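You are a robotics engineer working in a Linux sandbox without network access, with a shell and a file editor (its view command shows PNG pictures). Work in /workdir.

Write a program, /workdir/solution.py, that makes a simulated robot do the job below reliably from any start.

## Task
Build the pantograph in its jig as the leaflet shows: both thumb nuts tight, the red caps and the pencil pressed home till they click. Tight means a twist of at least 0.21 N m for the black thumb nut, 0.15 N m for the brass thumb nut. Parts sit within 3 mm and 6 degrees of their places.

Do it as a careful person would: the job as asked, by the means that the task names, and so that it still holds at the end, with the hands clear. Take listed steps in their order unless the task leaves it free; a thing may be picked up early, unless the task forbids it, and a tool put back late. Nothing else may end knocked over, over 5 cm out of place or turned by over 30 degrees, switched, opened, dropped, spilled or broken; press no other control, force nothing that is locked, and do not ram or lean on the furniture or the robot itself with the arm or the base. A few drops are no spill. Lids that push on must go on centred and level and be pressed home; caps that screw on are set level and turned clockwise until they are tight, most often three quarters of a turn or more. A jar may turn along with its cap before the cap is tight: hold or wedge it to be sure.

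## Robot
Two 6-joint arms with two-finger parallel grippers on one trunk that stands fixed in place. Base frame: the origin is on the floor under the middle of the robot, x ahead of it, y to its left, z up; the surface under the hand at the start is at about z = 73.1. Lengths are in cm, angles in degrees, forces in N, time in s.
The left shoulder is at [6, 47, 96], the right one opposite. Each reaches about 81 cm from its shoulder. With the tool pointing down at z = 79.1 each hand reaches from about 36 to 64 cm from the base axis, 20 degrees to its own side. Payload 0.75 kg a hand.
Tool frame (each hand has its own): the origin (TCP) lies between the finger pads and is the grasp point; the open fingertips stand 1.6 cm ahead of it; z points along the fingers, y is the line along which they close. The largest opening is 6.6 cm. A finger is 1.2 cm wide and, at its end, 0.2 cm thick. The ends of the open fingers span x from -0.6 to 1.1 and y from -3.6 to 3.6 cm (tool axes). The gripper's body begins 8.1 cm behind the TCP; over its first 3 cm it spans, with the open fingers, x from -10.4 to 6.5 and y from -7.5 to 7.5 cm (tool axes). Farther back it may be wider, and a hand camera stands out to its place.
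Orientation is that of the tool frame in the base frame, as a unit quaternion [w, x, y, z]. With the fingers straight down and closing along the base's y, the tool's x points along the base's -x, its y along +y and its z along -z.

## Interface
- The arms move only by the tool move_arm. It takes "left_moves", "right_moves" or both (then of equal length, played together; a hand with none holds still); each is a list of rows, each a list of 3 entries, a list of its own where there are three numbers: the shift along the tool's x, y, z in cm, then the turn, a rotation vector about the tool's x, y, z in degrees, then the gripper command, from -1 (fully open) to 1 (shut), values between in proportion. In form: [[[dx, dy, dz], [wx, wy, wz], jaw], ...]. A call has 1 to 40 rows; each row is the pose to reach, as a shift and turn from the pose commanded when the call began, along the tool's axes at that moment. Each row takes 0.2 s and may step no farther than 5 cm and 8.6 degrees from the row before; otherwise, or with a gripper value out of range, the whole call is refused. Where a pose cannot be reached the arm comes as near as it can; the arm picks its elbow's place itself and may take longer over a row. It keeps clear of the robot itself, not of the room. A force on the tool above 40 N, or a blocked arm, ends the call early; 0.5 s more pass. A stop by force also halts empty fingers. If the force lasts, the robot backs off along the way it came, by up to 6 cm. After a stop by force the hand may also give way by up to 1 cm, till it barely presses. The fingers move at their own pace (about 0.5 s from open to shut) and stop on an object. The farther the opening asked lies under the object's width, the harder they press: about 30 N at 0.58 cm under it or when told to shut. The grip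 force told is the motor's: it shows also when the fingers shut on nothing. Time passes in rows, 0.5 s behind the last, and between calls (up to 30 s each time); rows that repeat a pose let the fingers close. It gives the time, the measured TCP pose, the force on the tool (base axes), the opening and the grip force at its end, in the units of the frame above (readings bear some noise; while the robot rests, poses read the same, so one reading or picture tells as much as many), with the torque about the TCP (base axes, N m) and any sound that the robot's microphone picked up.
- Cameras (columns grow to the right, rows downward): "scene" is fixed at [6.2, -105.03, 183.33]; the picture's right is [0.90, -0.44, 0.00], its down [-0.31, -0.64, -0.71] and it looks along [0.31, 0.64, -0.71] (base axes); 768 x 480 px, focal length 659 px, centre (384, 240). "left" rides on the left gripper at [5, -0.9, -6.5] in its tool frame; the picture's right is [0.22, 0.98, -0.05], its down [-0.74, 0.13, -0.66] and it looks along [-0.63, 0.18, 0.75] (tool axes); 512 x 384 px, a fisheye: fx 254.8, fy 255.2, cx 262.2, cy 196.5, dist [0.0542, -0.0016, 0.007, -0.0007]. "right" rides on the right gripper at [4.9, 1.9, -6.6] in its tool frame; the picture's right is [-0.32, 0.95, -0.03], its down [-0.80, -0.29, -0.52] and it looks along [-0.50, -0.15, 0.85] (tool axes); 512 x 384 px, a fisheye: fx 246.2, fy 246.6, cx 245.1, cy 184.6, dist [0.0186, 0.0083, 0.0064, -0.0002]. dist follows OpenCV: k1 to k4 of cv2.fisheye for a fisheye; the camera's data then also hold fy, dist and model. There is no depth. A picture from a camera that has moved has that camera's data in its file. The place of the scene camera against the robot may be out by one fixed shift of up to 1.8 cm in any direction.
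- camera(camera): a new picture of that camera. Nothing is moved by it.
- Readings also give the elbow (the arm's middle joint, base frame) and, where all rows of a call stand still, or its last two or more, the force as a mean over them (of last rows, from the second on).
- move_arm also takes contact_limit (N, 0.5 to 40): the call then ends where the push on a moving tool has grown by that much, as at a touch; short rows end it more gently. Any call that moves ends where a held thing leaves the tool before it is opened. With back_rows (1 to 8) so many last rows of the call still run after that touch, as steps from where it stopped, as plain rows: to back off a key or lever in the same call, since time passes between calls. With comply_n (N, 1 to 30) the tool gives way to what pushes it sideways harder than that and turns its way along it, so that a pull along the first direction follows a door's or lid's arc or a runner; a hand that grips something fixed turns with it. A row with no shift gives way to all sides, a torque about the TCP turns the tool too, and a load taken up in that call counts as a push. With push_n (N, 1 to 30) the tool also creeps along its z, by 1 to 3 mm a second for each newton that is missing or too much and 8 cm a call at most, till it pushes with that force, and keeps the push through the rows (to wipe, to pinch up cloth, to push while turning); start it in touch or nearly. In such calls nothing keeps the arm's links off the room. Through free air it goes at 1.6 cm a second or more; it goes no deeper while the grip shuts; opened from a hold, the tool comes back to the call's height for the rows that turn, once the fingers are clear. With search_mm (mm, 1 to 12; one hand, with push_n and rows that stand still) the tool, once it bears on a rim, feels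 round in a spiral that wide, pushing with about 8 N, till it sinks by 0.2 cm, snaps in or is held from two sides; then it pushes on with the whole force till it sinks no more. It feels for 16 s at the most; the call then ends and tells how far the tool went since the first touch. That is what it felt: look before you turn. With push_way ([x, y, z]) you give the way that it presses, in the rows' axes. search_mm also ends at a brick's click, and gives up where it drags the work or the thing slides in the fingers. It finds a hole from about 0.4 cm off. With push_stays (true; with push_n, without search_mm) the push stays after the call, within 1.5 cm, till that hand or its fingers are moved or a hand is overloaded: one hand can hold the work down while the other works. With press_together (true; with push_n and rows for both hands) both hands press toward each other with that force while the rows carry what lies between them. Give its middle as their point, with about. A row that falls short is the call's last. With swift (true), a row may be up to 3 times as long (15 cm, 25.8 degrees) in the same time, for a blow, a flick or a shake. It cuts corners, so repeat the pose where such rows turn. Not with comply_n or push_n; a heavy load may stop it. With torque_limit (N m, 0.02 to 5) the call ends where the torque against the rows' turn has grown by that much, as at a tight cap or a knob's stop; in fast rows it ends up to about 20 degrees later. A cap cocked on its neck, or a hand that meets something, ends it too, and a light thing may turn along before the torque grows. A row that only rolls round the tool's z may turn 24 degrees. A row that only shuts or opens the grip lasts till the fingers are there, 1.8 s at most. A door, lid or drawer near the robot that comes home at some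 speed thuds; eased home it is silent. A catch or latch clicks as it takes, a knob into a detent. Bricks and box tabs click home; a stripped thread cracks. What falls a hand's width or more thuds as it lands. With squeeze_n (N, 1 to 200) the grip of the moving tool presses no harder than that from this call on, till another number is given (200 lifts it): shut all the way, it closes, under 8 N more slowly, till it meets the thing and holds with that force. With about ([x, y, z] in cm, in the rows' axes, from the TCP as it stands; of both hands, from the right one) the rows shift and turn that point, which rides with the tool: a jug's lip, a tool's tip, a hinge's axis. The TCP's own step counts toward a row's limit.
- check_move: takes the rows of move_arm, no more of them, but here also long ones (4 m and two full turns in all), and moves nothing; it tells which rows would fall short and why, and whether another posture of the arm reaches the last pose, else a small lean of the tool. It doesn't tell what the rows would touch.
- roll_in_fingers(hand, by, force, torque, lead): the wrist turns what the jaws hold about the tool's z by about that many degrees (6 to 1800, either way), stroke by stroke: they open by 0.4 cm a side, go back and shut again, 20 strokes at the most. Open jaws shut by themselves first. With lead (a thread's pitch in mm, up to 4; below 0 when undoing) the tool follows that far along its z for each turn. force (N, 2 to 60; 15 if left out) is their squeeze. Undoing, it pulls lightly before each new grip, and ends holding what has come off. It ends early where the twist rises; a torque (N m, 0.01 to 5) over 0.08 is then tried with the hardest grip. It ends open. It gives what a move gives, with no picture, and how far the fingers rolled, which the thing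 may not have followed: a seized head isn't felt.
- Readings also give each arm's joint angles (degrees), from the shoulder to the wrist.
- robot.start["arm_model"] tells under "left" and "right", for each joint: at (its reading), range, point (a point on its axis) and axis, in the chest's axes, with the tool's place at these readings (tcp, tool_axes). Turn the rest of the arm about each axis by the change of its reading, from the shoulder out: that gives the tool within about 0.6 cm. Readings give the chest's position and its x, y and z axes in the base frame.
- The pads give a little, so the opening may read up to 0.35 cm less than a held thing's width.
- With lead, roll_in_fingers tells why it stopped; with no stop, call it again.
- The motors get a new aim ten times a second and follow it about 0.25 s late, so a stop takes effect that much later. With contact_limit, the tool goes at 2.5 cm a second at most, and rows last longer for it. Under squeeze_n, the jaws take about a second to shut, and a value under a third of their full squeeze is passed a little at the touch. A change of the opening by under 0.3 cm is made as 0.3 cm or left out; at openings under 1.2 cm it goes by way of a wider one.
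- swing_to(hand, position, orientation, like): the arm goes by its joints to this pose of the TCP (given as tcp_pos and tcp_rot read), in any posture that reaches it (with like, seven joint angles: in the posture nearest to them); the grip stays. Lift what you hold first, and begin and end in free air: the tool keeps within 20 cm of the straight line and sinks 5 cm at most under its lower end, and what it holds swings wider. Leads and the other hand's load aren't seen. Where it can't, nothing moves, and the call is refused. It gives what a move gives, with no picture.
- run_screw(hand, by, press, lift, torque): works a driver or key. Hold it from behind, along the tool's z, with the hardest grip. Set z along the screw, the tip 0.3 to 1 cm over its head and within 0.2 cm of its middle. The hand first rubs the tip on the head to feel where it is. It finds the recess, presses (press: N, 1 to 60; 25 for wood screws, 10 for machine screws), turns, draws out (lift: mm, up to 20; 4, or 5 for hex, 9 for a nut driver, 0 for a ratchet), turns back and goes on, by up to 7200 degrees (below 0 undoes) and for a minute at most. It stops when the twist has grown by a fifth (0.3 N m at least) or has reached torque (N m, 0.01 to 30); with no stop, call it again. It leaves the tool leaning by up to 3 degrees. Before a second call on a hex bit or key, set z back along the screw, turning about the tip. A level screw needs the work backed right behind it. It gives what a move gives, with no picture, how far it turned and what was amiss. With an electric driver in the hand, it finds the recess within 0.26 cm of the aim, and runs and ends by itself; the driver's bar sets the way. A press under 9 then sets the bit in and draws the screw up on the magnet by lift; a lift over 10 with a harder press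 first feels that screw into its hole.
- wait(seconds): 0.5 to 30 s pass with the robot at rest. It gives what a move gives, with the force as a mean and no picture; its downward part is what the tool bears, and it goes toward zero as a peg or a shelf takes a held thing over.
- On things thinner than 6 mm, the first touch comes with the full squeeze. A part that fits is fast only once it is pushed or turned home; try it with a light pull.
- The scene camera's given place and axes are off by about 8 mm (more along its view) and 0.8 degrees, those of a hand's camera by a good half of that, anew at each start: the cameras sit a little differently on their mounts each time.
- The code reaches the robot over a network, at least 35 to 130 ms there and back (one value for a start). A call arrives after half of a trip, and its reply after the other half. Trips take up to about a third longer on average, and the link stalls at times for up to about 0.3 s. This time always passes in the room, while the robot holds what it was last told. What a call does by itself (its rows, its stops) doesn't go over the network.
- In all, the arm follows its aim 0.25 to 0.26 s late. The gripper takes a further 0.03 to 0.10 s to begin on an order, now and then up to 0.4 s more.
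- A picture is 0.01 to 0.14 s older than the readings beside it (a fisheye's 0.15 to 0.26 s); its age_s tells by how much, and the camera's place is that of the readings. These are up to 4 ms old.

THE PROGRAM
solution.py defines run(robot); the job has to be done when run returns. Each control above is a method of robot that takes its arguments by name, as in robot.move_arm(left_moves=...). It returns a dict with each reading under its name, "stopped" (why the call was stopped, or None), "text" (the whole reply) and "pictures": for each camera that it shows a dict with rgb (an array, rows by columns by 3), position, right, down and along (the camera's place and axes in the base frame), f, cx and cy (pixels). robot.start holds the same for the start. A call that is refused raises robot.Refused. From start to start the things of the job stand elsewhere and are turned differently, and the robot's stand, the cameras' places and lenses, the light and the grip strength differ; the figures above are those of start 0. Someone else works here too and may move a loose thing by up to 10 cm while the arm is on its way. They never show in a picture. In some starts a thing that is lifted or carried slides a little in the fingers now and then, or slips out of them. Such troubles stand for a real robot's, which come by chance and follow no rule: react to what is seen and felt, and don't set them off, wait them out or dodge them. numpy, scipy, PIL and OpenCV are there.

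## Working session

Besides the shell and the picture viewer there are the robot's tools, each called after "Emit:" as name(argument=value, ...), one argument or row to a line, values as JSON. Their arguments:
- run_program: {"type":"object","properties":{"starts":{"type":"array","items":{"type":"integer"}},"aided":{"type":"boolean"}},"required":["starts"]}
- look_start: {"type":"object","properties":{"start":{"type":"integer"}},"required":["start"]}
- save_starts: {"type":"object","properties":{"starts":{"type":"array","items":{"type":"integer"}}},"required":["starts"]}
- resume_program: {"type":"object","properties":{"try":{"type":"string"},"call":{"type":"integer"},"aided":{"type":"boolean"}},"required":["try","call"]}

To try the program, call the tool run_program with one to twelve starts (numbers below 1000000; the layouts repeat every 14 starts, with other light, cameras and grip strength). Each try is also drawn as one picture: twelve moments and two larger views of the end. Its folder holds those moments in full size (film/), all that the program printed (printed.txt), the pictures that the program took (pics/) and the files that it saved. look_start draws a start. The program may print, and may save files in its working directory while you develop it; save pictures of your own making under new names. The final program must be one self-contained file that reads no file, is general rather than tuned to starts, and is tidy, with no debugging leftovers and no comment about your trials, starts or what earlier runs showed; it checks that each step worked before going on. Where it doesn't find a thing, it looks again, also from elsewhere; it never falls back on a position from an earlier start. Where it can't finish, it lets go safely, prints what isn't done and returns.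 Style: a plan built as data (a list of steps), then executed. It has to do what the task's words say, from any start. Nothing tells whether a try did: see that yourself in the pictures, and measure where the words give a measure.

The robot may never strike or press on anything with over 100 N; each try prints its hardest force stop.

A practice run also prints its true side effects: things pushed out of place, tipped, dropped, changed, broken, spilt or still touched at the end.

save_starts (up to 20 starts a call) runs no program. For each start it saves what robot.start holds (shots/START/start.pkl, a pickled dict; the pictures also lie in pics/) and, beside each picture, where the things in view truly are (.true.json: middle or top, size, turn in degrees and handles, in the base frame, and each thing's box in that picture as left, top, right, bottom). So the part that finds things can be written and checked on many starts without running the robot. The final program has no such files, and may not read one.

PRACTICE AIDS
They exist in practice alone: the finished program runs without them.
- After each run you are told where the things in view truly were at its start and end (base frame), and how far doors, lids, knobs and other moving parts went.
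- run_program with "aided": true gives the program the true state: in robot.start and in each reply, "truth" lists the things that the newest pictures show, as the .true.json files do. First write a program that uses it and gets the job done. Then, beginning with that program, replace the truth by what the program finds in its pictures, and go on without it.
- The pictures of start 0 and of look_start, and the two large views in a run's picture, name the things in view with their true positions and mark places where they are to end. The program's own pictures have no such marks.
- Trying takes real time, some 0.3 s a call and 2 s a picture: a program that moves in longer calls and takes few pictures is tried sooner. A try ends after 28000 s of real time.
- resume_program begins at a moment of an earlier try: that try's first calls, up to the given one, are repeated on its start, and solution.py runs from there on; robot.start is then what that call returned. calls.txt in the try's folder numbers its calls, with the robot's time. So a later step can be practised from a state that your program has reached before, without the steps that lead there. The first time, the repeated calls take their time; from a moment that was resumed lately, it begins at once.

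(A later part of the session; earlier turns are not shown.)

```bash
cd /workdir && cat src/30_vision* src/40_arm*
```

```text
# ------------------------------------------------------------------ vision

WOBBLE = np.repeat([.04, .0015], 3)      # how far a calibrated camera may be from its reckoned pose
Edges = namedtuple("Edges", "points normals tints crowded")


class Thing:
    """Something on the table: its solid, where it is believed to be, and how surely."""

    def __init__(self, name, solid, T):
        self.name, self.solid, self.T = name, solid, T
        self.slack = np.zeros((6, 6))    # maps six unit errors to a step (see nudge)
        self.match = 0.                  # the share of its edges that the last pictures showed
        self.seen = 0                    # how many edge points were in view there
        self.astray = T is None          # it has to be looked for
        self.sought = None               # where it was last looked for
        self.fast, self.built, self.setbacks = False, False, 0

    @property
    def middle(self):
        return self.sought if self.T is None else apply(self.T, self.solid.middle)

    def hides(self, eye, points, grow=-.01):
        back = inv(self.T)
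        return self.solid.hides(apply(back, eye), apply(back, points), grow)


def likeness(tint, wanted):
    """From 0 to 1, how well measured tints agree with (middle, spread) pairs."""
    wanted = np.asarray(wanted)
    return 1 / (1 + ((((tint - wanted[..., 0, :]) / wanted[..., 1, :])**2).sum(-1) / 5)**2)


class View:
    """One fisheye picture with the pose of its camera."""

    def __init__(self, picture, T):
        self.focal = np.array([picture["f"], picture["fy"]])
        self.centre = np.array([picture["cx"], picture["cy"]])
        self.bend = np.append(np.array(picture["dist"])[::-1], 1)
        self.T = self.reckoned = T
        self.slack = WOBBLE
        self.image = cv2.GaussianBlur(np.float32(picture["rgb"]), (0, 0), .7)
        self.size = np.array(self.image.shape[1::-1])
        self.slopes = [cv2.Sobel(self.image, -1, d, 1 - d, scale=1 / 8) for d in (1, 0)]
        self.noise = max(.25, float(np.median(length(self.slopes[0][::3, ::3]))))
        self.grid = np.stack(np.meshgrid(*(np.arange(1.5, n, 4) for n in self.size)), -1)
        self.rays = self.unproject(self.grid).reshape(-1, 3)
        self.free = np.ones(self.image.shape[:2], bool)
        self.cover(self.rays[:, 2] < np.cos(1.05))
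        self.tint, self.odd, self.ridges = None, None, {}

    def balance(self, white):
        red, green, blue = np.moveaxis(np.log((self.image + 4) / np.float32(white + 4)), -1, 0)
        self.tint = cv2.GaussianBlur(np.dstack([red - green, blue - green, green]), (0, 0), .7)
        ground = cv2.resize(cv2.medianBlur(np.uint8(self.image[::4, ::4]), 31), tuple(self.size))
        contrast = length(np.log((self.image + 4) / (np.float32(ground) + 4)))
        self.odd = .2 + .8 * np.minimum(contrast / .25, 1)**2

    def pixels_of(self, rays):
        """The pixels round the given ones of self.rays."""
        return cv2.resize(np.uint8(rays).reshape(self.grid.shape[:2]) * 255, tuple(self.size)) > 0

    def cover(self, rays):
        self.free &= ~self.pixels_of(rays)

    def dull(self, rays, colour):
        """Notes that the colour is to be expected along these rays."""
        self.odd[self.pixels_of(rays) & (likeness(self.tint, COLOURS[colour]) > .5)] = .2

    def project(self, points, T=np.eye(4)):
        """The pixels of points that are given in the frame(s) T."""
        p = apply(inv(self.T) @ T, points)
        radius = np.hypot(p[..., 0], p[..., 1]) + 1e-9
        angle = np.arctan2(radius, p[..., 2])
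        spread = angle * np.polyval(self.bend, np.minimum(angle * angle, 2.)) / radius
        return self.centre + self.focal * p[..., :2] * spread[..., None]

    def unproject(self, pixels):
        flat = (pixels - self.centre) / self.focal
        angles = np.linspace(0, 1.4, 200)
        angle = np.interp(length(flat), angles * np.polyval(self.bend, angles**2), angles)[..., None]
        return np.concatenate([unit(flat) * np.sin(angle), np.cos(angle)], -1)

    def on_level(self, z, rays=None):
        """Where rays, in the camera's frame, meet the level z."""
        ways = (self.rays if rays is None else rays) @ self.T[:3, :3].T
        return self.T[:3, 3] + ways * ((z - self.T[2, 3]) / np.minimum(ways[:, 2], -.02))[:, None]

    def index(self, pixels):
        """Rows and columns of the pixels, and whether each shows anything of use."""
        whole = np.rint(pixels).astype(int)
        inside = ((whole >= 3) & (whole < self.size - 3)).all(-1)
        at = whole[..., 1] * inside, whole[..., 0] * inside
        return at, inside & self.free[at]

    def edges(self, solid, T, others=(), spacing=2.5):
        """The solid's edge points that should show, with their outward normals in the picture."""
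        eye = apply(inv(T), self.T[:3, 3])
        i = solid.facing(eye)
        pixels = self.project(solid.points[i], T)
        along = self.project(solid.points[i] + solid.steps[i] / 100, T) - pixels
        keep = self.index(pixels)[1]
        keep[keep] = ~solid.hides(eye, solid.points[i[keep]])
        for other in others:
            keep[keep] = ~other.hides(self.T[:3, 3], apply(T, solid.points[i[keep]]))
        i, pixels, along = i[keep], pixels[keep], along[keep]
        normals = unit(along[:, ::-1] * (1, -1))
        outward = solid.sides[1, i] + solid.sides[0, i] * ~solid.rim[i, None]
        outward = self.project(solid.points[i] + outward / 100, T) - pixels
        normals *= np.where((normals * outward).sum(1) < 0, -1, 1)[:, None]
        a, b = cKDTree(pixels).query_pairs(4.5, output_type="ndarray").T
        gap = np.abs(((pixels[a] - pixels[b]) * normals[a]).sum(1))
        twins = (gap > .7) & (gap < 3.4) & (np.abs((normals[a] * normals[b]).sum(1)) > .96)
        crowded = np.isin(np.arange(len(i)), np.r_[a[twins], b[twins]])
        keep = solid.rank[i] < 100 * length(along) / spacing
        return Edges(solid.points[i[keep]], normals[keep], solid.tints[i[keep]], crowded[keep])

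    def offsets(self, pixels, edges, spread):
        """How far along their normals the picture's edges lie from the pixels, and how surely."""
        steps = np.arange(-int(2.5 * spread) - 4, int(2.5 * spread) + 3)
        lines = np.float32(pixels[:, None] + edges.normals[:, None] * steps[:, None])
        gx, gy, tint = (cv2.remap(m, lines, None, cv2.INTER_LINEAR) for m in self.slopes + [self.tint])
        nx, ny = edges.normals.T[..., None, None]
        slope, askew = length(gx * nx + gy * ny) / self.noise, length(gx * ny - gy * nx) / self.noise
        before, peak, after = slope[:, 2:-2], slope[:, 3:-1], slope[:, 4:]
        found = (peak > before) & (peak >= after) & (peak > 2.2) & (askew[:, 3:-1] < .45 * peak + 1)
        found &= self.index(lines[:, 3:-1])[1]
        offset = steps[3:-1] + found * .5 * (before - after) / np.minimum(before - 2 * peak + after, -1e-6)
        weight = found * peak / (peak + 6) * np.exp(-.5 * (offset / spread)**2)
        weight *= .1 + .9 * likeness(tint[:, 1:-3], edges.tints[:, None])
        total = weight.sum(1)
        return (weight * offset).sum(1) / (total + 1e-12), total / (total + .06)

    def ridge(self, width):
        """For eight directions, how clearly an edge runs within `width` of each pixel."""
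        if width not in self.ridges:
            gx, gy = self.slopes
            xx, xy, yy = (np.einsum("ijk,ijk->ij", a, b) for a, b in ((gx, gx), (gx, gy), (gy, gy)))
            maps = []
            for angle in np.arange(8) * np.pi / 4:
                swing = (xx - yy) / 2 * np.float32(np.cos(angle)) + xy * np.float32(np.sin(angle))
                excess = np.sqrt(np.abs((xx + yy) / 2 + swing)) - np.sqrt(np.abs((xx + yy) / 2 - swing))
                excess = np.maximum(cv2.blur(excess, (3, 3)) / self.noise - .5, 0)
                excess = cv2.dilate(excess / (excess + 4), np.ones((2 * width + 1,) * 2))
                maps.append(cv2.GaussianBlur(excess, (0, 0), .3 + .7 * width))
            self.ridges[width] = np.array(maps)
        return self.ridges[width]


def colour_score(views, solid, poses):
    """For each pose, how far the solid's inside shows its colours."""
    good, count = 0, 4
    for view in views:
        at, shown = view.index(view.project(solid.inner, poses))
        good = good + (likeness(view.tint[at], solid.inner_tints) * view.odd[at] * shown).sum(-1)
        count = count + shown.sum(-1)
    return good / count


def edge_score(views, solid, poses, width, others=(), within=np.inf):
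    """For each of several like poses, how far the solid's edges (`within` that y) lie on the pictures' edges."""
    good, count = np.zeros(len(poses)), 6
    for view in views:
        edges = view.edges(solid, poses[0], others)
        some = np.flatnonzero(abs(edges.points[:, 1]) < within)
        some = some[::len(some) // 50 + 1]
        direction = np.rint(bearing(edges.normals[some]) / 22.5).astype(int) % 8
        at, shown = view.index(view.project(edges.points[some], poses))
        good += np.where(shown, view.ridge(width)[(direction,) + at], .2).sum(-1)
        count += len(direction)
    return good / count


def grope(views, thing, others=()):
    """The pose within the thing's slack that suits the pictures best, to a pixel or two."""
    random, best = np.random.default_rng(1), np.zeros((1, 6))
    for spread, width in ((1.2, 2), (.5, 2), (.25, 0), (.12, 0)):
        tries = np.vstack([best, best[random.integers(len(best), size=600)]
                           + random.normal(size=(600, 6)) * spread])
        steps = tries @ thing.slack.T
        poses = pose(thing.T[:3, 3] + steps[:, :3],
                     Rotation.from_rotvec(steps[:, 3:]).as_matrix() @ thing.T[:3, :3])
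        score = edge_score(views, thing.solid, poses, width, others) - .003 * (tries**2).sum(1)
        best = tries[np.argsort(-score - .4 * colour_score(views, thing.solid, poses))[:12]]
    return nudge(thing.T, thing.slack @ best[0])


def fit(views, loose, fixed, starts=None, spreads=(2, 1.4, 1, .8)):
    """Moves the cameras and the loose things, within their slack, onto the pictures' edges.

    Returns the information matrix of the steps, the loose things' first.
    """
    movers, things = list(loose) + list(views), list(loose) + list(fixed)
    beliefs = [thing.T for thing in loose] + [view.reckoned for view in views]
    firmness = [np.linalg.inv(t.slack @ t.slack.T + np.diag(WOBBLE / 10)**2) for t in loose]
    firmness += [np.diag(view.slack**-2.) for view in views]
    for thing, T in zip(loose, starts or ()):
        thing.T = T
    for round_, spread in enumerate(spreads):
        H, pull = np.zeros((6 * len(movers),) * 2), np.zeros(6 * len(movers))
        for k, (mover, belief, firm) in enumerate(zip(movers, beliefs, firmness)):
            H[6 * k:6 * k + 6, 6 * k:6 * k + 6] = firm
            pull[6 * k:6 * k + 6] = firm @ difference(belief, mover.T)
        if round_ % 2 == 0:
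            shown = {(view, thing): view.edges(thing.solid, thing.T, [t for t in things if t is not thing])
                     for view in views for thing in things if thing in loose or thing.name == "jig"}
        weights = {thing: [] for _, thing in shown}
        for (view, thing), edges in shown.items():
            if not len(edges.points):
                continue
            points = apply(thing.T, edges.points)
            pixels = view.project(points)
            slope = np.stack([((view.project(points + d / 1e3) - pixels) * edges.normals).sum(1)
                              for d in (X, Y, Z)], 1) * 1e3
            offset, weight = view.offsets(pixels, edges, spread)
            weights[thing].extend(weight)
            weight = weight * np.where(edges.crowded, .15, 1) / spread**2
            A = np.zeros((len(points), len(movers), 6))
            for mover, sign in ((view, -1), (thing, 1)):
                if mover in movers:
                    A[:, movers.index(mover)] = sign * np.c_[slope, np.cross(points - mover.T[:3, 3], slope)]
            A = A.reshape(len(points), -1)
            H += A.T @ (A * weight[:, None])
            pull += A.T @ (weight * offset)
        for mover, step in zip(movers, np.linalg.solve(H, pull).reshape(-1, 6)):
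            mover.T = nudge(mover.T, step)
    for thing, weight in weights.items():
        thing.seen, thing.match = len(weight), sum(weight) / (len(weight) + 2)
    return H


def blobs(view, colour):
    """The patches of a colour, largest first, as masks over view.rays."""
    at, shown = view.index(view.grid)
    mask = np.uint8(shown & (likeness(view.tint[at], COLOURS[colour]) > .5))
    _, labels, stats, _ = cv2.connectedComponentsWithStats(mask, connectivity=4)
    return [labels.ravel() == 1 + k for k in np.argsort(-stats[1:, 4]) if stats[1 + k, 4] > 15]


def rough_jig(view, jig, guesses, slack):
    """The jig's pose, to some millimetres, from where the picture is green and where white."""
    patches = blobs(view, "plate")
    if not patches:
        return None
    at, shown = view.index(view.grid)
    bare = shown & (likeness(view.tint[at], COLOURS["table"]) > .3)
    green = patches[0].reshape(bare.shape)
    near = [cv2.dilate(np.uint8(mask), np.ones((5, 5))) > 0 for mask in (bare, green)]
    sparse = np.arange(bare.size).reshape(bare.shape) % 37 == 0
    inside, outside = (view.rays[(mask & (by | sparse)).ravel()] for mask, by in zip((green, bare), near))
    rays, sign = np.vstack([inside, outside]), np.repeat([1, -1], [len(inside), len(outside)])
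    walls = jig.planes[0][np.abs(jig.planes[0][:, 2]) < .5]

    def misfit(step, guess):
        camera = inv(nudge(guess, step * slack)) @ view.T
        ways = rays @ camera[:3, :3].T
        reach = camera[2, 3] / np.maximum(-ways[:, 2], .05)
        beyond = ((camera[:3, 3] + ways * reach[:, None]) @ walls[:, :3].T + walls[:, 3]).max(1)
        return np.r_[np.maximum(0, sign * beyond / reach * 200 + 3), 3 * step]

    fits = [(least_squares(misfit, np.zeros(6), args=(guess,), loss="soft_l1", f_scale=3,
                           max_nfev=40), guess) for guess in guesses]
    best, guess = min(fits, key=lambda pair: pair[0].cost)
    return nudge(guess, best.x * slack)


# -------------------------------------------------------------------- arms

OPEN, STRIDE = 6.6, 4.8                          # the widest opening and the longest row
PARKED = np.array([0, -25, 115, 0, 75, 0.])
DROOP = np.array([0, 0, .26, 0, .1, 0])          # reading less aim, in the middle of the friction
FRICTION = np.array([.11, 0, .5, .1, .3, .12])
STIFFNESS = np.array([.75, 3.1, 4.5, 1.36, 2, .18])    # N m per degree


def solve(side, q, T, grip=np.eye(4), hinge=None):
    """Joint angles near q that bring `grip`, a frame on the tool, as near as can be to T.

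    With a `hinge` the shoulder keeps still, and the tool turns about that axis to make up for it.
    """
    start, q = q, np.array(q, float)
    weight, drag = np.diag([1, 1, 1, 6, 6, 6.]), np.array([.003, .003, .003, .015, .003, .003])**2
    if hinge is not None:
        weight[3:, 3:] -= 5.2 * np.outer(hinge, hinge)
        drag[1] = 900
    for _ in range(8):
        now = forward(side, q) @ grip
        J, gap = weight @ jacobian(side, q, now[:3, 3]), weight @ difference(T, now)
        step = np.linalg.solve(J.T @ J + np.diag(drag + .004 * length(gap[:3])),
                               J.T @ gap + drag * (start - q))
        q += step
        if np.abs(step).max() < .01:
            break
    return q


class Arm:
    """One arm.  Joint angles are the true ones, that is, readings plus calibrated offsets."""

    def __init__(self, robot, side):
        self.robot, self.side = robot, side
        self.offsets = np.zeros(6)
        self.base = np.eye(4)            # from the arm's own frame to the common one
        self.sag = {-1: 3.4, 1: .3}      # the shoulder's lag when it lifts and when it lowers
        self.trim = np.zeros(6)
        self.opening, self.stride = OPEN, STRIDE
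        self.held, self.grip = None, np.eye(4)
        self.heard = ""
        self.note(robot.start)
        self.aim, self.adrift = self.reading, True
        picture = robot.start["pictures"][side]
        axes = Rotation.from_matrix(np.array([picture[k] for k in ("right", "down", "along")]).T)
        self.mount = inv(self.tool) @ pose(picture["position"], axes.as_matrix())
        self.white = None

    def note(self, reply):
        self.reply, self.reading = reply, read_joints(self.side, reply)
        self.width, self.force = reply[self.side + "_grip_width"], np.array(reply[self.side + "_force"])
        self.heard += "".join(line for line in reply["text"].splitlines() if line.startswith("heard"))
        if self.held:
            self.held.T = self.tool @ self.grip

    @property
    def q(self):
        return self.reading + self.offsets

    @property
    def tool(self):
        return self.tool_at(self.q)

    @property
    def twist(self):
        """The torque with which the hand turns clockwise about its own axis."""
        return -np.dot(self.reply[self.side + "_ft_torque"], forward(self.side, self.reading)[:3, 2])

    def tool_at(self, q):
        return self.base @ forward(self.side, q)

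    def joints_for(self, T):
        return inverse(self.side, inv(self.base) @ T)

    def near(self, q, T, **how):
        return solve(self.side, q, inv(self.base) @ T, **how)

    def outward(self, T):
        """Level axes with x from the shoulder towards T."""
        return turn(2, bearing(T[:3, 3] - SHOULDER[self.side]))[:3, :3]

    def reaches(self, q):
        readings = q - self.offsets
        return ((readings > LOWEST + 3) & (readings < HIGHEST - (3, 0, 3, 3, 3, 3))).all(-1)

    def bodies(self, q, width):
        """The solids of the arm's far end, fingers first, with their poses at the joint angles."""
        frames = links(self.side, q)
        tool = self.base @ frames[5]
        jaws = [pose(sign * Y * width / 2, np.diag([1, sign, 1])) for sign in (1, -1)]
        return [(FINGER, tool @ jaw) for jaw in jaws] + [(PALM, tool), (LOWER_ARM, self.base @ frames[3])]

    def shift(self, q, by):
        """Joint angles from q on that move the tool along a straight line."""
        T, path, count = self.tool_at(q), [q], int(np.ceil(length(by) / 2))
        for k in range(count):
            path.append(self.near(path[-1], pose(by * ((k + 1) / count)**1.3) @ T))
        return path

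    def load(self, q):
        """The weight's moment about the shoulder; about 1 at the jig."""
        frames = links(self.side, q)
        out = [length(frames[k][..., :2, 3] - SHOULDER[self.side][:2]) for k in (1, 3, 5)]
        return np.maximum(.3, (.45 * out[0] + .41 * out[1] + .14 * out[2]) / 43.5)

    def swing(self, aim):
        """Aims at joint readings outright, which also tells exactly what the command is."""
        T = forward(self.side, aim)
        self.note(self.robot.swing_to(
            hand=self.side, position=T[:3, 3].tolist(),
            orientation=np.roll(Rotation.from_matrix(T[:3, :3]).as_quat(), 1).tolist(),
            like=np.insert(aim * JOINT_SIGN[self.side], 2, 0).tolist()))
        self.aim, self.adrift = aim, False

    def play(self, aims, **options):
        """Sends joint aims as rows; returns False if the robot stopped the call."""
        rows, aims = [self.aim], list(np.clip(aims, LOWEST, HIGHEST - .05))
        while aims:
            step = difference(forward(self.side, aims[0]), forward(self.side, rows[-1]))
            count = int(max(length(step[:3]), 34 * length(step[3:])) / self.stride) + 1
            if count > 1:
                aims[:1] = np.linspace(rows[-1], aims[0], count + 1)[1:]
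            else:
                rows.append(aims.pop(0))
        for first in range(1, len(rows), 40):
            batch = np.array(rows[first:first + 40])
            steps = inv(forward(self.side, self.aim)) @ forward(self.side, batch)
            spins = Rotation.from_matrix(steps[:, :3, :3]).as_rotvec(degrees=True)
            jaw = float(np.clip(1 - 2 * self.opening / OPEN, -1, 1))
            moves = [[step[:3, 3].tolist(), spin.tolist(), jaw] for step, spin in zip(steps, spins)]
            self.note(self.robot.move_arm(**{self.side + "_moves": moves}, **options))
            self.aim = batch[-1]
            self.adrift |= "out of reach" in self.reply["text"]
            if self.reply["stopped"] or "measured one" in self.reply["text"]:
                self.aim, self.adrift = self.reading, True
                if self.held and "left the tool" in self.reply["text"]:
                    part, self.held = self.held, None
                    part.astray = True
                    raise Failed(f"the {part.name} slipped from the fingers")
                return False
        return True

    def follow(self, path, rest=0, learn=True, **options):
        """Moves along joint angles, one to a row, aiming past them by the joints' friction."""
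        path = np.array([self.q, *path])
        moves = np.diff(path, axis=0)
        ways, way = [], np.zeros(6)
        for move in [moves[0], *moves]:
            way = np.clip(way + move / (.3 * FRICTION + .02), -1, 1)
            ways.append(way)
        ways, load = np.array(ways), self.load(path)
        lag = DROOP - FRICTION * ways
        lag[:, 1] = load * np.interp(ways[:, 1], (-1, 1), (self.sag[-1], self.sag[1]))
        aims = path - self.offsets - lag + self.trim
        if abs(aims[0, 1] - self.aim[1]) < .5 or len(path) == 2:
            aims = aims[1:]
        done = self.play([*aims] + [aims[-1]] * rest, **options)
        if done and learn and abs(way[1]) == 1 and abs(path[-1, 1] - path[max(0, len(path) - 5), 1]) > 1:
            sag = (self.reading[1] - self.aim[1]) / load[-1]
            self.sag[way[1]] += np.clip(.3 * (sag - self.sag[way[1]]), -.3, .3)
        return done

    def glide(self, q, rest=0):
        self.trim[:] = 0
        return self.follow(between(self.q, q), rest)

    def creep(self, T, grip, pace=.4, hinge=None):
        """Takes `grip` straight to T while its friction holds the shoulder; returns the aimed angles."""
        start, path = self.tool @ grip, [self.q]
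        hinge = turn(2, self.q[0])[:3, 1] if hinge is None else hinge
        gap = difference(T, start)
        count = int(max(length(gap[:3]), 4 * length(gap[3:])) / pace) + 1
        for k in range(count):
            path.append(self.near(path[-1], nudge(start, gap * (k + 1) / count), grip=grip, hinge=hinge))
        self.follow(path[1:])
        return path[-1]

    def settle(self, T, grip, across, upright=.12, tries=6, points=np.zeros((1, 3)), hinge=None):
        """Creeps through free air till the points of `grip` are that near to their places."""
        for _ in range(tries):
            miss = self.creep(T, grip, hinge=hinge) - self.q
            self.trim += np.clip(.35 * miss, -.15, .15) * (1, 0, 1, 1, 1, 1)
            gaps = apply(self.tool @ grip, points) - apply(T, points)
            if length(gaps[:, :2]).max() < across and abs(gaps[:, 2].mean()) < upright:
                return True
        return False

    def bear(self, path, down, outs=0, **options):
        """Presses `grip`, which is in touch, down with about that force (and outwards with `outs`) along a path."""
        T = forward(self.side, path[0]) @ self.grip
        forces = np.outer(outs, self.outward(T)[:, 0]) - down * Z
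        torques = forces @ np.degrees(jacobian(self.side, path[0], T[:3, 3])[:3]) / 100
        lag = DROOP - FRICTION * (0, 0, 1, 0, 0, 0)
        lag[1] = self.load(path[0]) * (.65 * self.sag[1] + .35 * self.sag[-1])
        return self.play(path - self.offsets - lag + self.trim + torques / STIFFNESS, **options)

    def ease(self):
        """Stops bearing down."""
        if not self.adrift:
            self.follow([self.q], rest=1)

    def withdraw(self):
        self.creep(raised(self.tool, 2.5), np.eye(4))

    def arc(self, T, grip, pace):
        """Joint angles that turn `grip` about the vertical through T, as far as a still shoulder allows."""
        heading, path, leans = bearing((self.tool @ grip)[:3, 0]), [self.q], [90]
        while True:
            q = self.near(path[-1], pose(T[:3, 3]) @ turn(2, heading + pace * len(path)), grip=grip,
                          hinge=self.hinge(path[-1], grip))
            leans.append(tilt(self.tool_at(q) @ grip))
            if abs(q[5]) > max(166, abs(path[-1][5])) or leans[-1] > max(4, leans[-2]):
                return path[1:] or path
            path.append(q)

    def hinge(self, q, grip):
        """The axis about which the tool gives as it turns `grip`; a leaning tool rocks on its pads."""
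        return (forward(self.side, q) if tilt(grip) < 177 else turn(2, q[0]))[:3, 1]

    def fingers(self, opening, **options):
        self.opening = opening
        self.play([self.aim] * 2, **options)


def between(a, b):
    """Joint angles from after a up to b, in steps that make an easy pace."""
    span = np.abs(b - a)
    count = int(max(span[:3].max() / 3, span[3:5].max() / 6, span[5] / 7.5)) + 1
    return np.linspace(a, b, count + 1)[1:]
```

```bash
cd /workdir && cat src/50_rig* src/60_cell*
```

```text
# ------------------------------------------------------------- calibration

TABLE_GUESS = 73.1
SIGHT = unit(np.array([0, -.27, 1]))             # in a hand's picture, clear of the fingers


def leaning(azimuth, lean, roll):
    """Tool axes: pointing down, then leant outwards along the azimuth."""
    return turn(2, azimuth) @ turn(1, 180 - np.asarray(lean)) @ turn(2, roll)


class Rig:
    """The two arms and their cameras, calibrated against the jig."""

    def __init__(self, robot):
        self.robot = robot
        self.arms = [Arm(robot, side) for side in SHOULDER]
        self.scale, self.table = 1., TABLE_GUESS
        self.jig = Thing("jig", make_jig(1.), None)

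    def other(self, arm):
        return self.arms[arm is self.arms[0]]

    def limbs(self, arm):
        return [Thing("limb", *body) for body in arm.bodies(arm.q, arm.width)]

    def picture(self, arm):
        """A view from the arm's camera, with the robot's own parts left out."""
        view = View(self.robot.camera(camera=arm.side)["pictures"][arm.side], arm.tool @ arm.mount)
        eye, far = view.T[:3, 3], apply(view.T, view.rays * 100)
        for limb in self.limbs(arm)[:2] + self.limbs(self.other(arm)):
            view.cover(limb.hides(eye, far, .06))
        if arm.white is None:
            at, shown = view.index(view.grid)
            colours = view.image[at][shown & (view.on_level(self.table)[:, 0] < 68).reshape(shown.shape)]
            arm.white = np.median(colours[colours[:, 1] > .75 * np.percentile(colours[:, 1], 90)], 0)
        view.balance(arm.white)
        return view

    def facing(self, arm, target, distance, azimuth, lean, roll):
        """Joint angles that show the target from that far; the azimuth counts from the arm's."""
        axes = leaning(bearing(target - SHOULDER[arm.side]) + azimuth, lean, roll)
        eye = arm.mount[:3, 3] + np.multiply.outer(distance, arm.mount[:3, :3] @ SIGHT)
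        return arm.joints_for(pose(target) @ axes @ pose(-eye))

    def find_jig(self, arm):
        """Looks for the green plate from high up, and returns its pose as this arm reckons it."""
        middle = self.jig.solid.middle * (.7, 1, 0)
        for y in (0, -18, 18):
            q = self.facing(arm, np.array([50, y, self.table]), 38, 0, 10, 0)
            if not arm.reaches(q):
                continue
            arm.glide(q, rest=1)
            view = self.picture(arm)
            for patch in blobs(view, "plate")[:1]:
                spot = np.median(view.on_level(self.table + PLATE)[patch], 0)
                guesses = pose(spot) @ turn(2, np.arange(-60, 61, 30)) @ pose(-middle)
                T = rough_jig(view, self.jig.solid, guesses, np.array([8, 8, 3, .08, .08, .6]))
                if self.sight_jig(view, T) is not None:
                    return view.reckoned @ inv(view.T) @ T
        raise Failed("the jig is not to be seen")

    def sight_jig(self, view, T):
        """Fits the camera to the jig, which stands roughly at T; returns the fit's information."""
        self.jig.T, view.slack = T, np.repeat([2, .08], 3)
        H = fit([view], [], [self.jig], spreads=(4, 3, 2.5, 2, 1.5, 1, .8, .8))
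        return H if self.jig.match > .7 and self.jig.seen > 120 else None

    def sight_poses(self, arm, jig, count):
        """Postures, as unlike as can be, that show the jig from well above it."""
        random = np.random.default_rng(2)
        targets = apply(jig, random.uniform((1, -7, 0), (11, 7, 0), (600, 3)))
        q = self.facing(arm, targets, *random.uniform((16, -50, -20, -150), (28, 50, 45, 150), (600, 4)).T)
        q = q[arm.reaches(q) & (q[:, 4] > 15) & (q[:, 2] > 35) & (q[:, 1] < 62)]
        tool = inv(jig) @ arm.tool_at(q)
        palm = apply(tool, PALM.corners)
        q = q[(tool[:, 2, 3] > 9) & (palm[..., 2].min(1) > 12) & (palm[..., 0].max(1) < 22)]
        chosen = [q[np.abs(q[:, 5]).argmin()]]
        while len(chosen) < count:
            gaps = length((q[:, None] - chosen) / (8, 15, 25, 25, 25, 70)).min(1)
            chosen.append(q[gaps.argmax()])
        return sorted(chosen, key=lambda angles: angles[5])

    def calibrate(self):
        """Finds the jig, the kit's scale, and each arm's offsets and camera mount."""
        for arm in self.arms:
            arm.swing(PARKED)
        sightings = {}
        for arm in self.arms:
            jig, sightings[arm] = self.find_jig(arm), []
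            level = pose(jig[:3, 3]) @ turn(2, bearing(jig[:3, 0]))
            for q in self.sight_poses(arm, raised(level, self.table + PLATE - jig[2, 3]), 10):
                arm.follow([*between(arm.q, q - (0, 6, 0, 0, 0, 0)), q - (0, 3, 0, 0, 0, 0), q], rest=3)
                view = self.picture(arm)
                T = rough_jig(view, self.jig.solid, [level], np.array([3, 3, 3, .08, .08, .1]))
                H = None if T is None else self.sight_jig(view, T)
                if H is not None:
                    to_jig = np.kron(np.eye(2), T[:3, :3].T)
                    doubt = to_jig @ np.linalg.inv(H) @ to_jig.T + np.diag(WOBBLE / 2)**2
                    sightings[arm].append((arm.reading, inv(T) @ view.T,
                                           np.linalg.cholesky(np.linalg.inv(doubt)).T))
            arm.glide(PARKED)
            if len(sightings[arm]) < 6:
                raise Failed(f"the {arm.side} hand's camera does not show the jig well enough")
        self.adjust(sightings, level)

    def adjust(self, sightings, level):
        """Solves for all that makes the reckoned camera poses agree with the sighted ones."""
        mounts = [arm.mount for arm in self.arms]
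        per_arm = np.r_[1, .6, .6, 2.5, 2.5, 2.5, .5, .5, .7, [.012] * 3, [.1] * 3, .005, .005, 0]

        def misfit(x):
            self.scale = 1 + .1 * x[4]
            self.jig.T = nudge(level, np.r_[5 * x[:3], 0, 0, .2 * x[3]])
            errors = [x]
            for arm, mount, y in zip(self.arms, mounts, x[5:].reshape(2, -1) * per_arm):
                shoulder = pose(SHOULDER[arm.side])
                arm.offsets, arm.mount = y[:6], nudge(mount, y[6:12])
                arm.base = nudge(shoulder, y[12:]) @ inv(shoulder)
                readings, sighted, weights = map(np.array, zip(*sightings[arm]))
                reckoned = inv(self.jig.T) @ arm.tool_at(readings + arm.offsets) @ arm.mount
                spin = Rotation.from_matrix((sighted @ inv(reckoned))[:, :3, :3]).as_rotvec()
                gap = np.c_[sighted[:, :3, 3] * self.scale - reckoned[:, :3, 3], spin]
                errors.append((weights @ gap[..., None]).ravel())
            return np.concatenate(errors)

        x = least_squares(misfit, np.zeros(5 + 2 * len(per_arm)), max_nfev=15).x
        result = least_squares(misfit, x, loss="cauchy", f_scale=3, max_nfev=25)
        if np.median(np.abs(misfit(result.x))) > 2:
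            raise Failed("the pictures of the jig do not agree with each other")
        self.jig.solid = make_jig(self.scale)
        self.table = self.jig.T[2, 3] - PLATE * self.scale


# --------------------------------------------------- moving about, and finding

KIT = {"right": ["red cap"] * 3 + ["pencil stand", "pencil", "brass thumb nut", "tracer stand", "tracer pin",
                                   "black thumb nut", "anchor block"] + ["pivot pin"] * 3,
       "left": ["pencil bar", "anchor bar", "short bar", "short bar"]}
AMPLE = 3.                               # clearances are not told apart beyond this
DETOURS = [(0, 0), (2.5, 0), (5, 0), (2.5, 7), (8, 0), (6, 7), (2.5, 15), (12, 0), (9, 15), (17, 0),
           (5, 25), (13, 25), (24, 10)]      # how far a way rises, and how far it is drawn in


def resting(across, yaw, height=.04, tip=.01):
    """The slack of a thing that lies on a level top."""
    return np.diag([across, across, height, tip, tip, yaw])


class Cell(Rig):
    """All that is known about the things on the table, and how to get round among them."""

    def __init__(self, robot):
        super().__init__(robot)
        self.parts, self.stands, self.walls, self.trays = [], [], [], {}
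        self.random = np.random.default_rng(0)

    def things(self, *skip):
        """What stands on the table at a known place."""
        every = [self.jig, *self.trays.values(), *self.stands, *self.parts]
        return [thing for thing in every if thing.T is not None and thing not in skip]

    def around(self, thing):
        """What might hide a part of the thing."""
        return [other for other in self.things(thing) if other not in self.trays.values()
                and length(other.middle - thing.middle) < other.solid.radius + thing.solid.radius + 5]

    def ground(self, spots):
        """The points of the table, the trays, the jig's plate or the linkage at the given x and y."""
        spots = np.c_[spots[:, :2], np.full(len(spots), self.table + .1)]
        level = np.full(len(spots), self.table)
        slabs = [(slab, 0) for slab in (self.jig, *self.trays.values())]
        slabs += [(bar, BAR * self.scale) for bar in self.parts if bar.built and bar.name.endswith("bar")]
        for slab, top in slabs:
            planes = slab.solid.planes[0]
            under = apply(inv(slab.T), spots) * (1, 1, 0) + (top - .1) * Z
            on = (under @ planes[:, :3].T + planes[:, 3]).max(1) < 0
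            level[on] = np.maximum(level[on], slab.T[2, 3] + top)
        return np.c_[spots[:, :2], level]

    # ---- keeping clear

    def gaps(self, bodies, things, floor=0.):
        """For each pose of the (solid, poses) bodies, their distance from the table and the things."""
        gaps = np.full(len(bodies[0][1]), AMPLE)
        clouds = [apply(thing.T, thing.solid.cloud) for thing in things]
        for solid, poses in bodies:
            corners = apply(poses, solid.corners)
            low, high = corners.min(1) - AMPLE, corners.max(1) + AMPLE
            gaps = np.minimum(gaps, corners[..., 2].min(1) - self.table - floor)
            for thing, cloud in zip(things, clouds):
                near = np.flatnonzero((gaps > 0) & ((low < cloud.max(0)) & (high > cloud.min(0))).all(1))
                for i in np.array_split(near, len(near) // 200 + 1) if len(near) else ():
                    first = thing.solid.distance(apply(inv(thing.T), corners[i])).min(1)
                    close = cloud[((cloud > low[i].min(0)) & (cloud < high[i].max(0))).all(1)]
                    second = solid.distance(apply(inv(poses[i]), close)).min(1, initial=AMPLE)
                    gaps[i] = np.minimum(gaps[i], np.minimum(first, second))
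        return gaps

    def clearance(self, arm, q, things, floor=0.):
        """How far the arm and its load keep from the things at each row of joint angles."""
        bodies = arm.bodies(q, max(arm.width, arm.opening))
        if arm.held:
            bodies.append((arm.held.solid, arm.tool_at(q) @ arm.grip))
        return self.gaps(bodies, things, floor)

    def obstacles(self, arm):
        return self.things(arm.held) + self.walls + self.limbs(self.other(arm))

    def way_to(self, arm, q):
        """Joint angles that go up, across as low and far out as is clear, and down to q; with their clearance."""
        ends, ways = np.array([arm.q, q]), []
        heights = arm.tool_at(ends)[:, 2, 3]
        for rise, back in DETOURS:
            up, down = (arm.shift(end, Z * max(heights.min() + rise - z, least))
                        for end, z, least in zip(ends, heights, (0, 1.5)))
            for leg in up, down:
                out = (arm.tool_at(leg[-1])[:3, 3] - SHOULDER[arm.side]) * (1, 1, 0)
                leg += arm.shift(leg[-1], -unit(out) * np.clip(length(out) - 38, 0, back))[1:]
            path = np.array([*up, *between(up[-1], down[-1]), *down[-2::-1]])
            spots = arm.tool_at(path)[:, :2, 3]
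            aloft = (length(spots - spots[0]) > .6) & (length(spots - spots[-1]) > .6)
            across = np.zeros(len(path), bool)
            across[len(up) - 1:len(path) - len(down) + 1] = aloft.any() or np.abs(q - arm.q).max() > 12
            gap = min(self.clearance(arm, path[aloft | across], self.things(arm.held)).min(initial=AMPLE),
                      self.clearance(arm, path[across], self.walls).min(initial=AMPLE),
                      self.clearance(arm, path[1:], self.limbs(self.other(arm)), -np.inf).min())
            ways.append((gap, path[1:]))
            if gap > 2:
                break
        return max(ways, key=lambda way: way[0])

    def travel(self, arm, q, rest=1, first=False):
        """Goes to q by a clear way; if this arm comes `first`, the other makes room for it."""
        if arm.adrift:
            arm.follow(arm.shift(arm.q, 4 * Z)[1:])
            arm.swing(arm.aim)
        gap, path = self.way_to(arm, q)
        if gap < 2 and first and not self.other(arm).held:
            self.park(self.other(arm))
            gap, path = self.way_to(arm, q)
        if gap < .8:
            raise Failed(f"the {arm.side} arm finds no clear way")
        arm.trim[:] = 0
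        if not arm.follow(path, rest):
            raise Failed(f"the {arm.side} arm was stopped on its way")

    def parked(self, arm):
        return np.abs(arm.q - PARKED)[:3].max() < 6

    def park(self, arm):
        if not self.parked(arm):
            self.travel(arm, PARKED, rest=0)

    # ---- looking

    def viewpoint(self, arm, points, distance, views=(), floor=0., skip=()):
        """A clear posture that shows the points, from elsewhere than the given views and not too flatly."""
        target = points.mean(0)
        q = self.facing(arm, target, *self.random.uniform(
            (distance, -80, -25, -100), (distance + 12, 80, 70, 100), (1500, 4)).T)
        q = q[arm.reaches(q) & (q[:, 4] > 8) & (q[:, 2] > 28) & (np.abs(q[:, 5]) < 120)]
        tools = arm.tool_at(q)
        eyes = (tools @ arm.mount)[:, :3, 3]
        worth = distance / length(eyes - target) - np.abs(q - arm.q).max(1) / 600
        worth -= np.maximum(0, np.ptp(points[:, :2], axis=0).max()**.5 / 8 - unit(eyes - target)[:, 2]) * 2
        if views:
            taken = unit(np.array([view.T[:3, 3] for view in views]) - target)
            worth += length(np.cross(unit(eyes - target)[:, None], taken)).min(1)
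        lowest = np.minimum(apply(tools, PALM.corners)[..., 2].min(1), tools[:, 2, 3] - 2)
        order = [i for i in np.argsort(-worth) if lowest[i] > self.table + floor]
        blockers = [thing for thing in self.things(*skip) + self.limbs(self.other(arm))
                    if length(thing.middle - target) < thing.solid.radius + 12]
        sway = [Thing("limb", limb.solid, raised(limb.T, by)) for limb in self.limbs(self.other(arm)) for by in (-3, 4)]
        best, most = None, -np.inf
        for first in range(0, len(order), 40):
            batch = np.array(order[first:first + 40])
            if worth[batch[0]] < most + .25:
                break
            for i in batch[self.clearance(arm, q[batch], self.obstacles(arm) + sway) > 2.6]:
                fingers = [Thing("limb", *body) for body in arm.bodies(q[i], arm.opening)[:2]]
                hidden = np.any([thing.hides(eyes[i], points) for thing in blockers + fingers], 0).mean()
                if worth[i] - 1.5 * hidden > most and self.way_to(arm, q[i])[0] > 1.5:
                    best, most = q[i], worth[i] - 1.5 * hidden
        if best is None:
            raise Failed(f"the {arm.side} hand finds no place to look from")
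        return best

    def look(self, arm, points, distance, count, views=(), **how):
        """The given views and so many new ones."""
        views = list(views)
        for _ in range(count):
            self.travel(arm, self.viewpoint(arm, points, distance, views, **how), rest=2)
            views.append(self.picture(arm))
        return views

    def confirm(self, views, thing, least=.55):
        """Fits the thing within its slack; if the views don't bear that out, leaves it as it was."""
        before, others, solid = thing.T, self.around(thing), thing.solid
        for last in (False, False, True):
            for view in views:
                view.T = view.reckoned
            fit(views, [thing], others, [grope(views, thing, others)])
            if last or not thing.name.endswith("bar") or thing.match < .25:
                break
            # A bar's long edges fit anywhere along it, so its holes and ends are sought by themselves.
            slid = thing.T @ pose(np.outer(np.r_[0:8:.1, -8:0:.1], X))
            scores = edge_score(views, solid, slid, 0, within=.85 * self.scale) + colour_score(views, solid, slid)
            if scores.max() < scores[0] + .08:
                break
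            thing.T = slid[scores.argmax()]
        if thing.match > least and thing.seen > 12:
            return True
        thing.T = before
        return False

    def find_tray(self, views, side):
        """Outlines the blue tray that the views show, with the rails that run across it."""
        grid = np.stack(np.meshgrid(np.arange(20, 100, .25), np.arange(-80, 80, .25)), -1)
        spots = np.c_[grid.reshape(-1, 2), np.full(grid.size // 2, self.table + BOARD * self.scale)]
        blue, count = 0, 1e-6
        for view in views:
            at, shown = view.index(view.project(spots))
            blue, count = blue + shown * (likeness(view.tint[at], COLOURS["board"]) > .4), count + shown
        blue = (blue / count > .5) & (self.jig.solid.distance(apply(inv(self.jig.T), spots)) > .5)
        blue &= (spots[:, 1] > self.jig.T[1, 3]) == (side == "left")
        mask = cv2.morphologyEx(np.uint8(blue).reshape(grid.shape[:2]), cv2.MORPH_OPEN, np.ones((4, 4)))
        _, labels = cv2.connectedComponents(cv2.dilate(mask, np.ones((15, 15))))
        sizes = np.bincount(labels[mask > 0], minlength=1)
        if sizes.max() < 500:
            return None
        inside = grid[(labels == sizes.argmax()) & (mask > 0)]
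        middle, (long, wide), angle = cv2.minAreaRect(np.float32(inside))
        if long < wide:
            long, wide, angle = wide, long, angle + 90
        T = pose((*middle, spots[0, 2])) @ turn(2, angle)
        pieces = [("board", box(long / 2, wide / 2, (-BOARD * self.scale, 0)))]
        filled, stops = np.histogram((inside - middle) @ T[:2, 0], np.arange(1.5 - long / 2, long / 2 - 1.5, .3))
        if side == "left":
            ends = stops[np.flatnonzero(np.diff(np.r_[0, filled < .3 * np.median(filled), 0]))]
            pieces += [("tube", box(span, wide / 2, (0, (RAIL - BOARD) * self.scale)))
                       for span in ends.reshape(-1, 2)]
        self.trays[side] = Thing("tray", Solid(pieces), T)
        return self.trays[side]

    def candidates(self, views, solid, stances, centre, reach, count):
        """The poses round the centre at which the views show most of the solid's colours and edges."""
        step = .3 if solid.radius < 6 else .6
        offsets = np.stack(np.meshgrid(*[np.arange(-reach, reach, step)] * 2), -1).reshape(-1, 2)
        spots = self.ground(centre[:2] + offsets[length(offsets) < reach])
        tints, found = np.unique(solid.inner_tints, axis=0)[:, None], []
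        for view in views:
            view.dull(self.ground(view.on_level(self.table + .3))[:, 2] == self.table, "table")
        for stance in stances:
            cores, shows = spots + apply(stance, solid.balance)[2] * Z, 0
            for view in views:
                at, shown = view.index(view.project(cores))
                shows = shows + likeness(view.tint[at], tints).max(0) * view.odd[at] * shown
            for part in set(self.things()) & set(self.parts):
                shows *= part.solid.distance(apply(inv(part.T), cores)) > .15
            likely = np.argsort(-shows)[:min(2000, 60 + (shows > .3 * shows.max()).sum())]
            for heading in solid.headings(stance, min(20, 45 / solid.radius)):
                poses = pose(spots[likely]) @ heading
                found.append((colour_score(views, solid, poses), poses))
        enough = .6 * max(scores.max() for scores, _ in found)
        for scores, poses in found:
            tiles = np.where(scores > enough, np.floor(poses[:, :2, 3] / 6) @ (1, 100), np.nan)
            for tile in np.unique(tiles[scores > enough]):
                scores[tiles == tile] += 2.5 * edge_score(views, solid, poses[tiles == tile], 1)
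        scores, poses = map(np.concatenate, zip(*found))
        marks, chosen = apply(poses, np.array([solid.middle, solid.middle + Z])), []
        for _ in range(count):
            k = scores.argmax()
            chosen.append(poses[k])
            scores[length(marks - marks[k]).max(1) < max(.8, solid.radius / 6)] = 0
        return chosen

    def search(self, views, thing, centre, reach, misses, upright=False):
        """Seeks a thing round the centre, the less choosy the more often it was missed; returns whether it is found."""
        solid, thing.T, thing.sought = thing.solid, None, centre
        stances = [pose(POINTED.get(thing.name, 0) * self.scale * Z)] + solid.stances[1:] * (not upright)
        if thing.name.endswith("bar"):
            stances = pose(np.outer([RAIL - BOARD] + [0, DECK + BAR] * (not upright), self.scale * Z))
        best, most = None, .6 if thing in self.stands or thing.name in POINTED else .72 - .045 * misses
        for T in self.candidates(views, solid, stances, centre, reach, 3 + 2 * len(stances)):
            for spin in (0, 180) if thing.name == "pencil bar" else (0,):
                trial = Thing(thing.name, solid, T @ turn(2, spin))
                trial.slack = resting(.25, .5 / solid.radius, .08, .04 if thing.name == "pencil" else .01)
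                if thing.name.endswith("bar"):
                    trial.slack[2:5] *= 1 if upright else 3
                    if self.confirm(views, trial, .25):
                        trial.slack /= 2
                if self.confirm(views, trial, .35) and not self.clashes(trial):
                    worth = trial.match + .3 * colour_score(views, solid, trial.T)
                    if thing.name == "pencil bar":
                        sleeve = self.detail(views, trial, lambda p: p[:, 2] > 1)[2].mean()
                        if sleeve < .45 and not upright:
                            sleeve, trial.T = .45, trial.T @ pose(BAR * self.scale * Z) @ turn(0, 180)
                        worth += sleeve - .55
                    if worth > most:
                        best, most = trial, worth
            if most > 1.05:
                break
        if best:
            thing.T, thing.match = best.T, best.match
            if thing.name == "anchor bar" and self.bore(views, thing, 1) > self.bore(views, thing, -1):
                thing.T = thing.T @ turn(2, 180)
        thing.astray = not best
        return bool(best)

    def clashes(self, thing):
        """Whether the thing would take up the room of a known part."""
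        inside = apply(thing.T, thing.solid.inner)
        return any((part.solid.distance(apply(inv(part.T), inside)) < 0).mean() > .25
                   for part in self.parts if part.T is not None)

    def bore(self, views, bar, end):
        """The radius that the views show for the hole at one end of a long bar."""
        middle = (end * PITCH * self.scale, 0)
        points, offsets, weights = self.detail(views, bar, lambda p: length(p[:, :2] - middle) < .6)
        return np.average(np.append(length(points[:, :2] - middle) - offsets, .4 * self.scale),
                          weights=np.append(weights, .1))

    def detail(self, views, thing, chosen):
        """The chosen edge points of the thing, with how far outside them the views' edges lie, and how surely."""
        found = [(np.zeros((1, 3)), [0], [0])]
        for view in views:
            edges = view.edges(thing.solid, thing.T, spacing=1)
            edges = Edges(*(column[chosen(edges.points)] for column in edges))
            if len(edges.points):
                offset, weight = view.offsets(view.project(edges.points, thing.T), edges, 1.3)
                pixel = length(apply(thing.T, edges.points) - view.T[:3, 3]) / view.focal[0]
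                found.append((edges.points, offset * pixel, weight))
        return [np.concatenate(column) for column in zip(*found)]

    def fence(self):
        """Walls off the robot's platform, and the leaflet's room behind the jig up to the trays."""
        apex = apply(self.jig.T, np.append(STATIONS["apex"], -PLATE) * self.scale)
        wings = []
        for side, sign in (("left", 1), ("right", -1)):
            width = 22
            if side in self.trays:
                tray = apply(self.trays[side].T, self.trays[side].solid.cloud) - apex
                width = (sign * tray[tray[:, 0] > 6, 1]).min(initial=38) - 1
            wings.append(np.array([(x, y, z) for y in (0, sign * width) for z in (0, 29)
                                   for x in (3.4 - abs(y) / 9 + z / 4, 26)]))
        self.walls = [Thing("platform", PLATFORM, np.eye(4)),
                      Thing("leaflet", Solid([("white", wing) for wing in wings]), pose(apex))]

    def survey(self):
        """Finds the two trays and everything on them."""
        solids = make_parts(self.scale)
        self.fence()
        for arm in self.arms:
            sought = [Thing(name, solids[name], None) for name in KIT[arm.side]]
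            for thing in sought:
                (self.stands if thing.name.endswith("stand") else self.parts).append(thing)
            for k, (x, y) in enumerate(((54, 38), (42, 46), (62, 32))):
                centre = np.array([x, y * np.sign(SHOULDER[arm.side][1]), self.table])
                self.travel(arm, self.facing(arm, centre, 40, 0, 15, 0), rest=2)
                views = [self.picture(arm)]
                for corner in (0, 0), (.5, .4), (-.5, .4), (-.5, -.4), (.5, -.4), None:
                    tray = self.find_tray(views, arm.side)
                    if tray:
                        self.fence()
                        centre = tray.T[:3, 3]
                    if tray and corner:
                        spot = apply(tray.T, np.append(tray.solid.high[:2] * corner, 2))
                        views = self.look(arm, spot[None], 24, 1, views, floor=13)
                if arm.side in self.trays and all([self.search(views, thing, centre, 19 + 4 * k, k, k == 0)
                                                   for thing in sought if thing.T is None]):
                    break
            self.park(arm)
```

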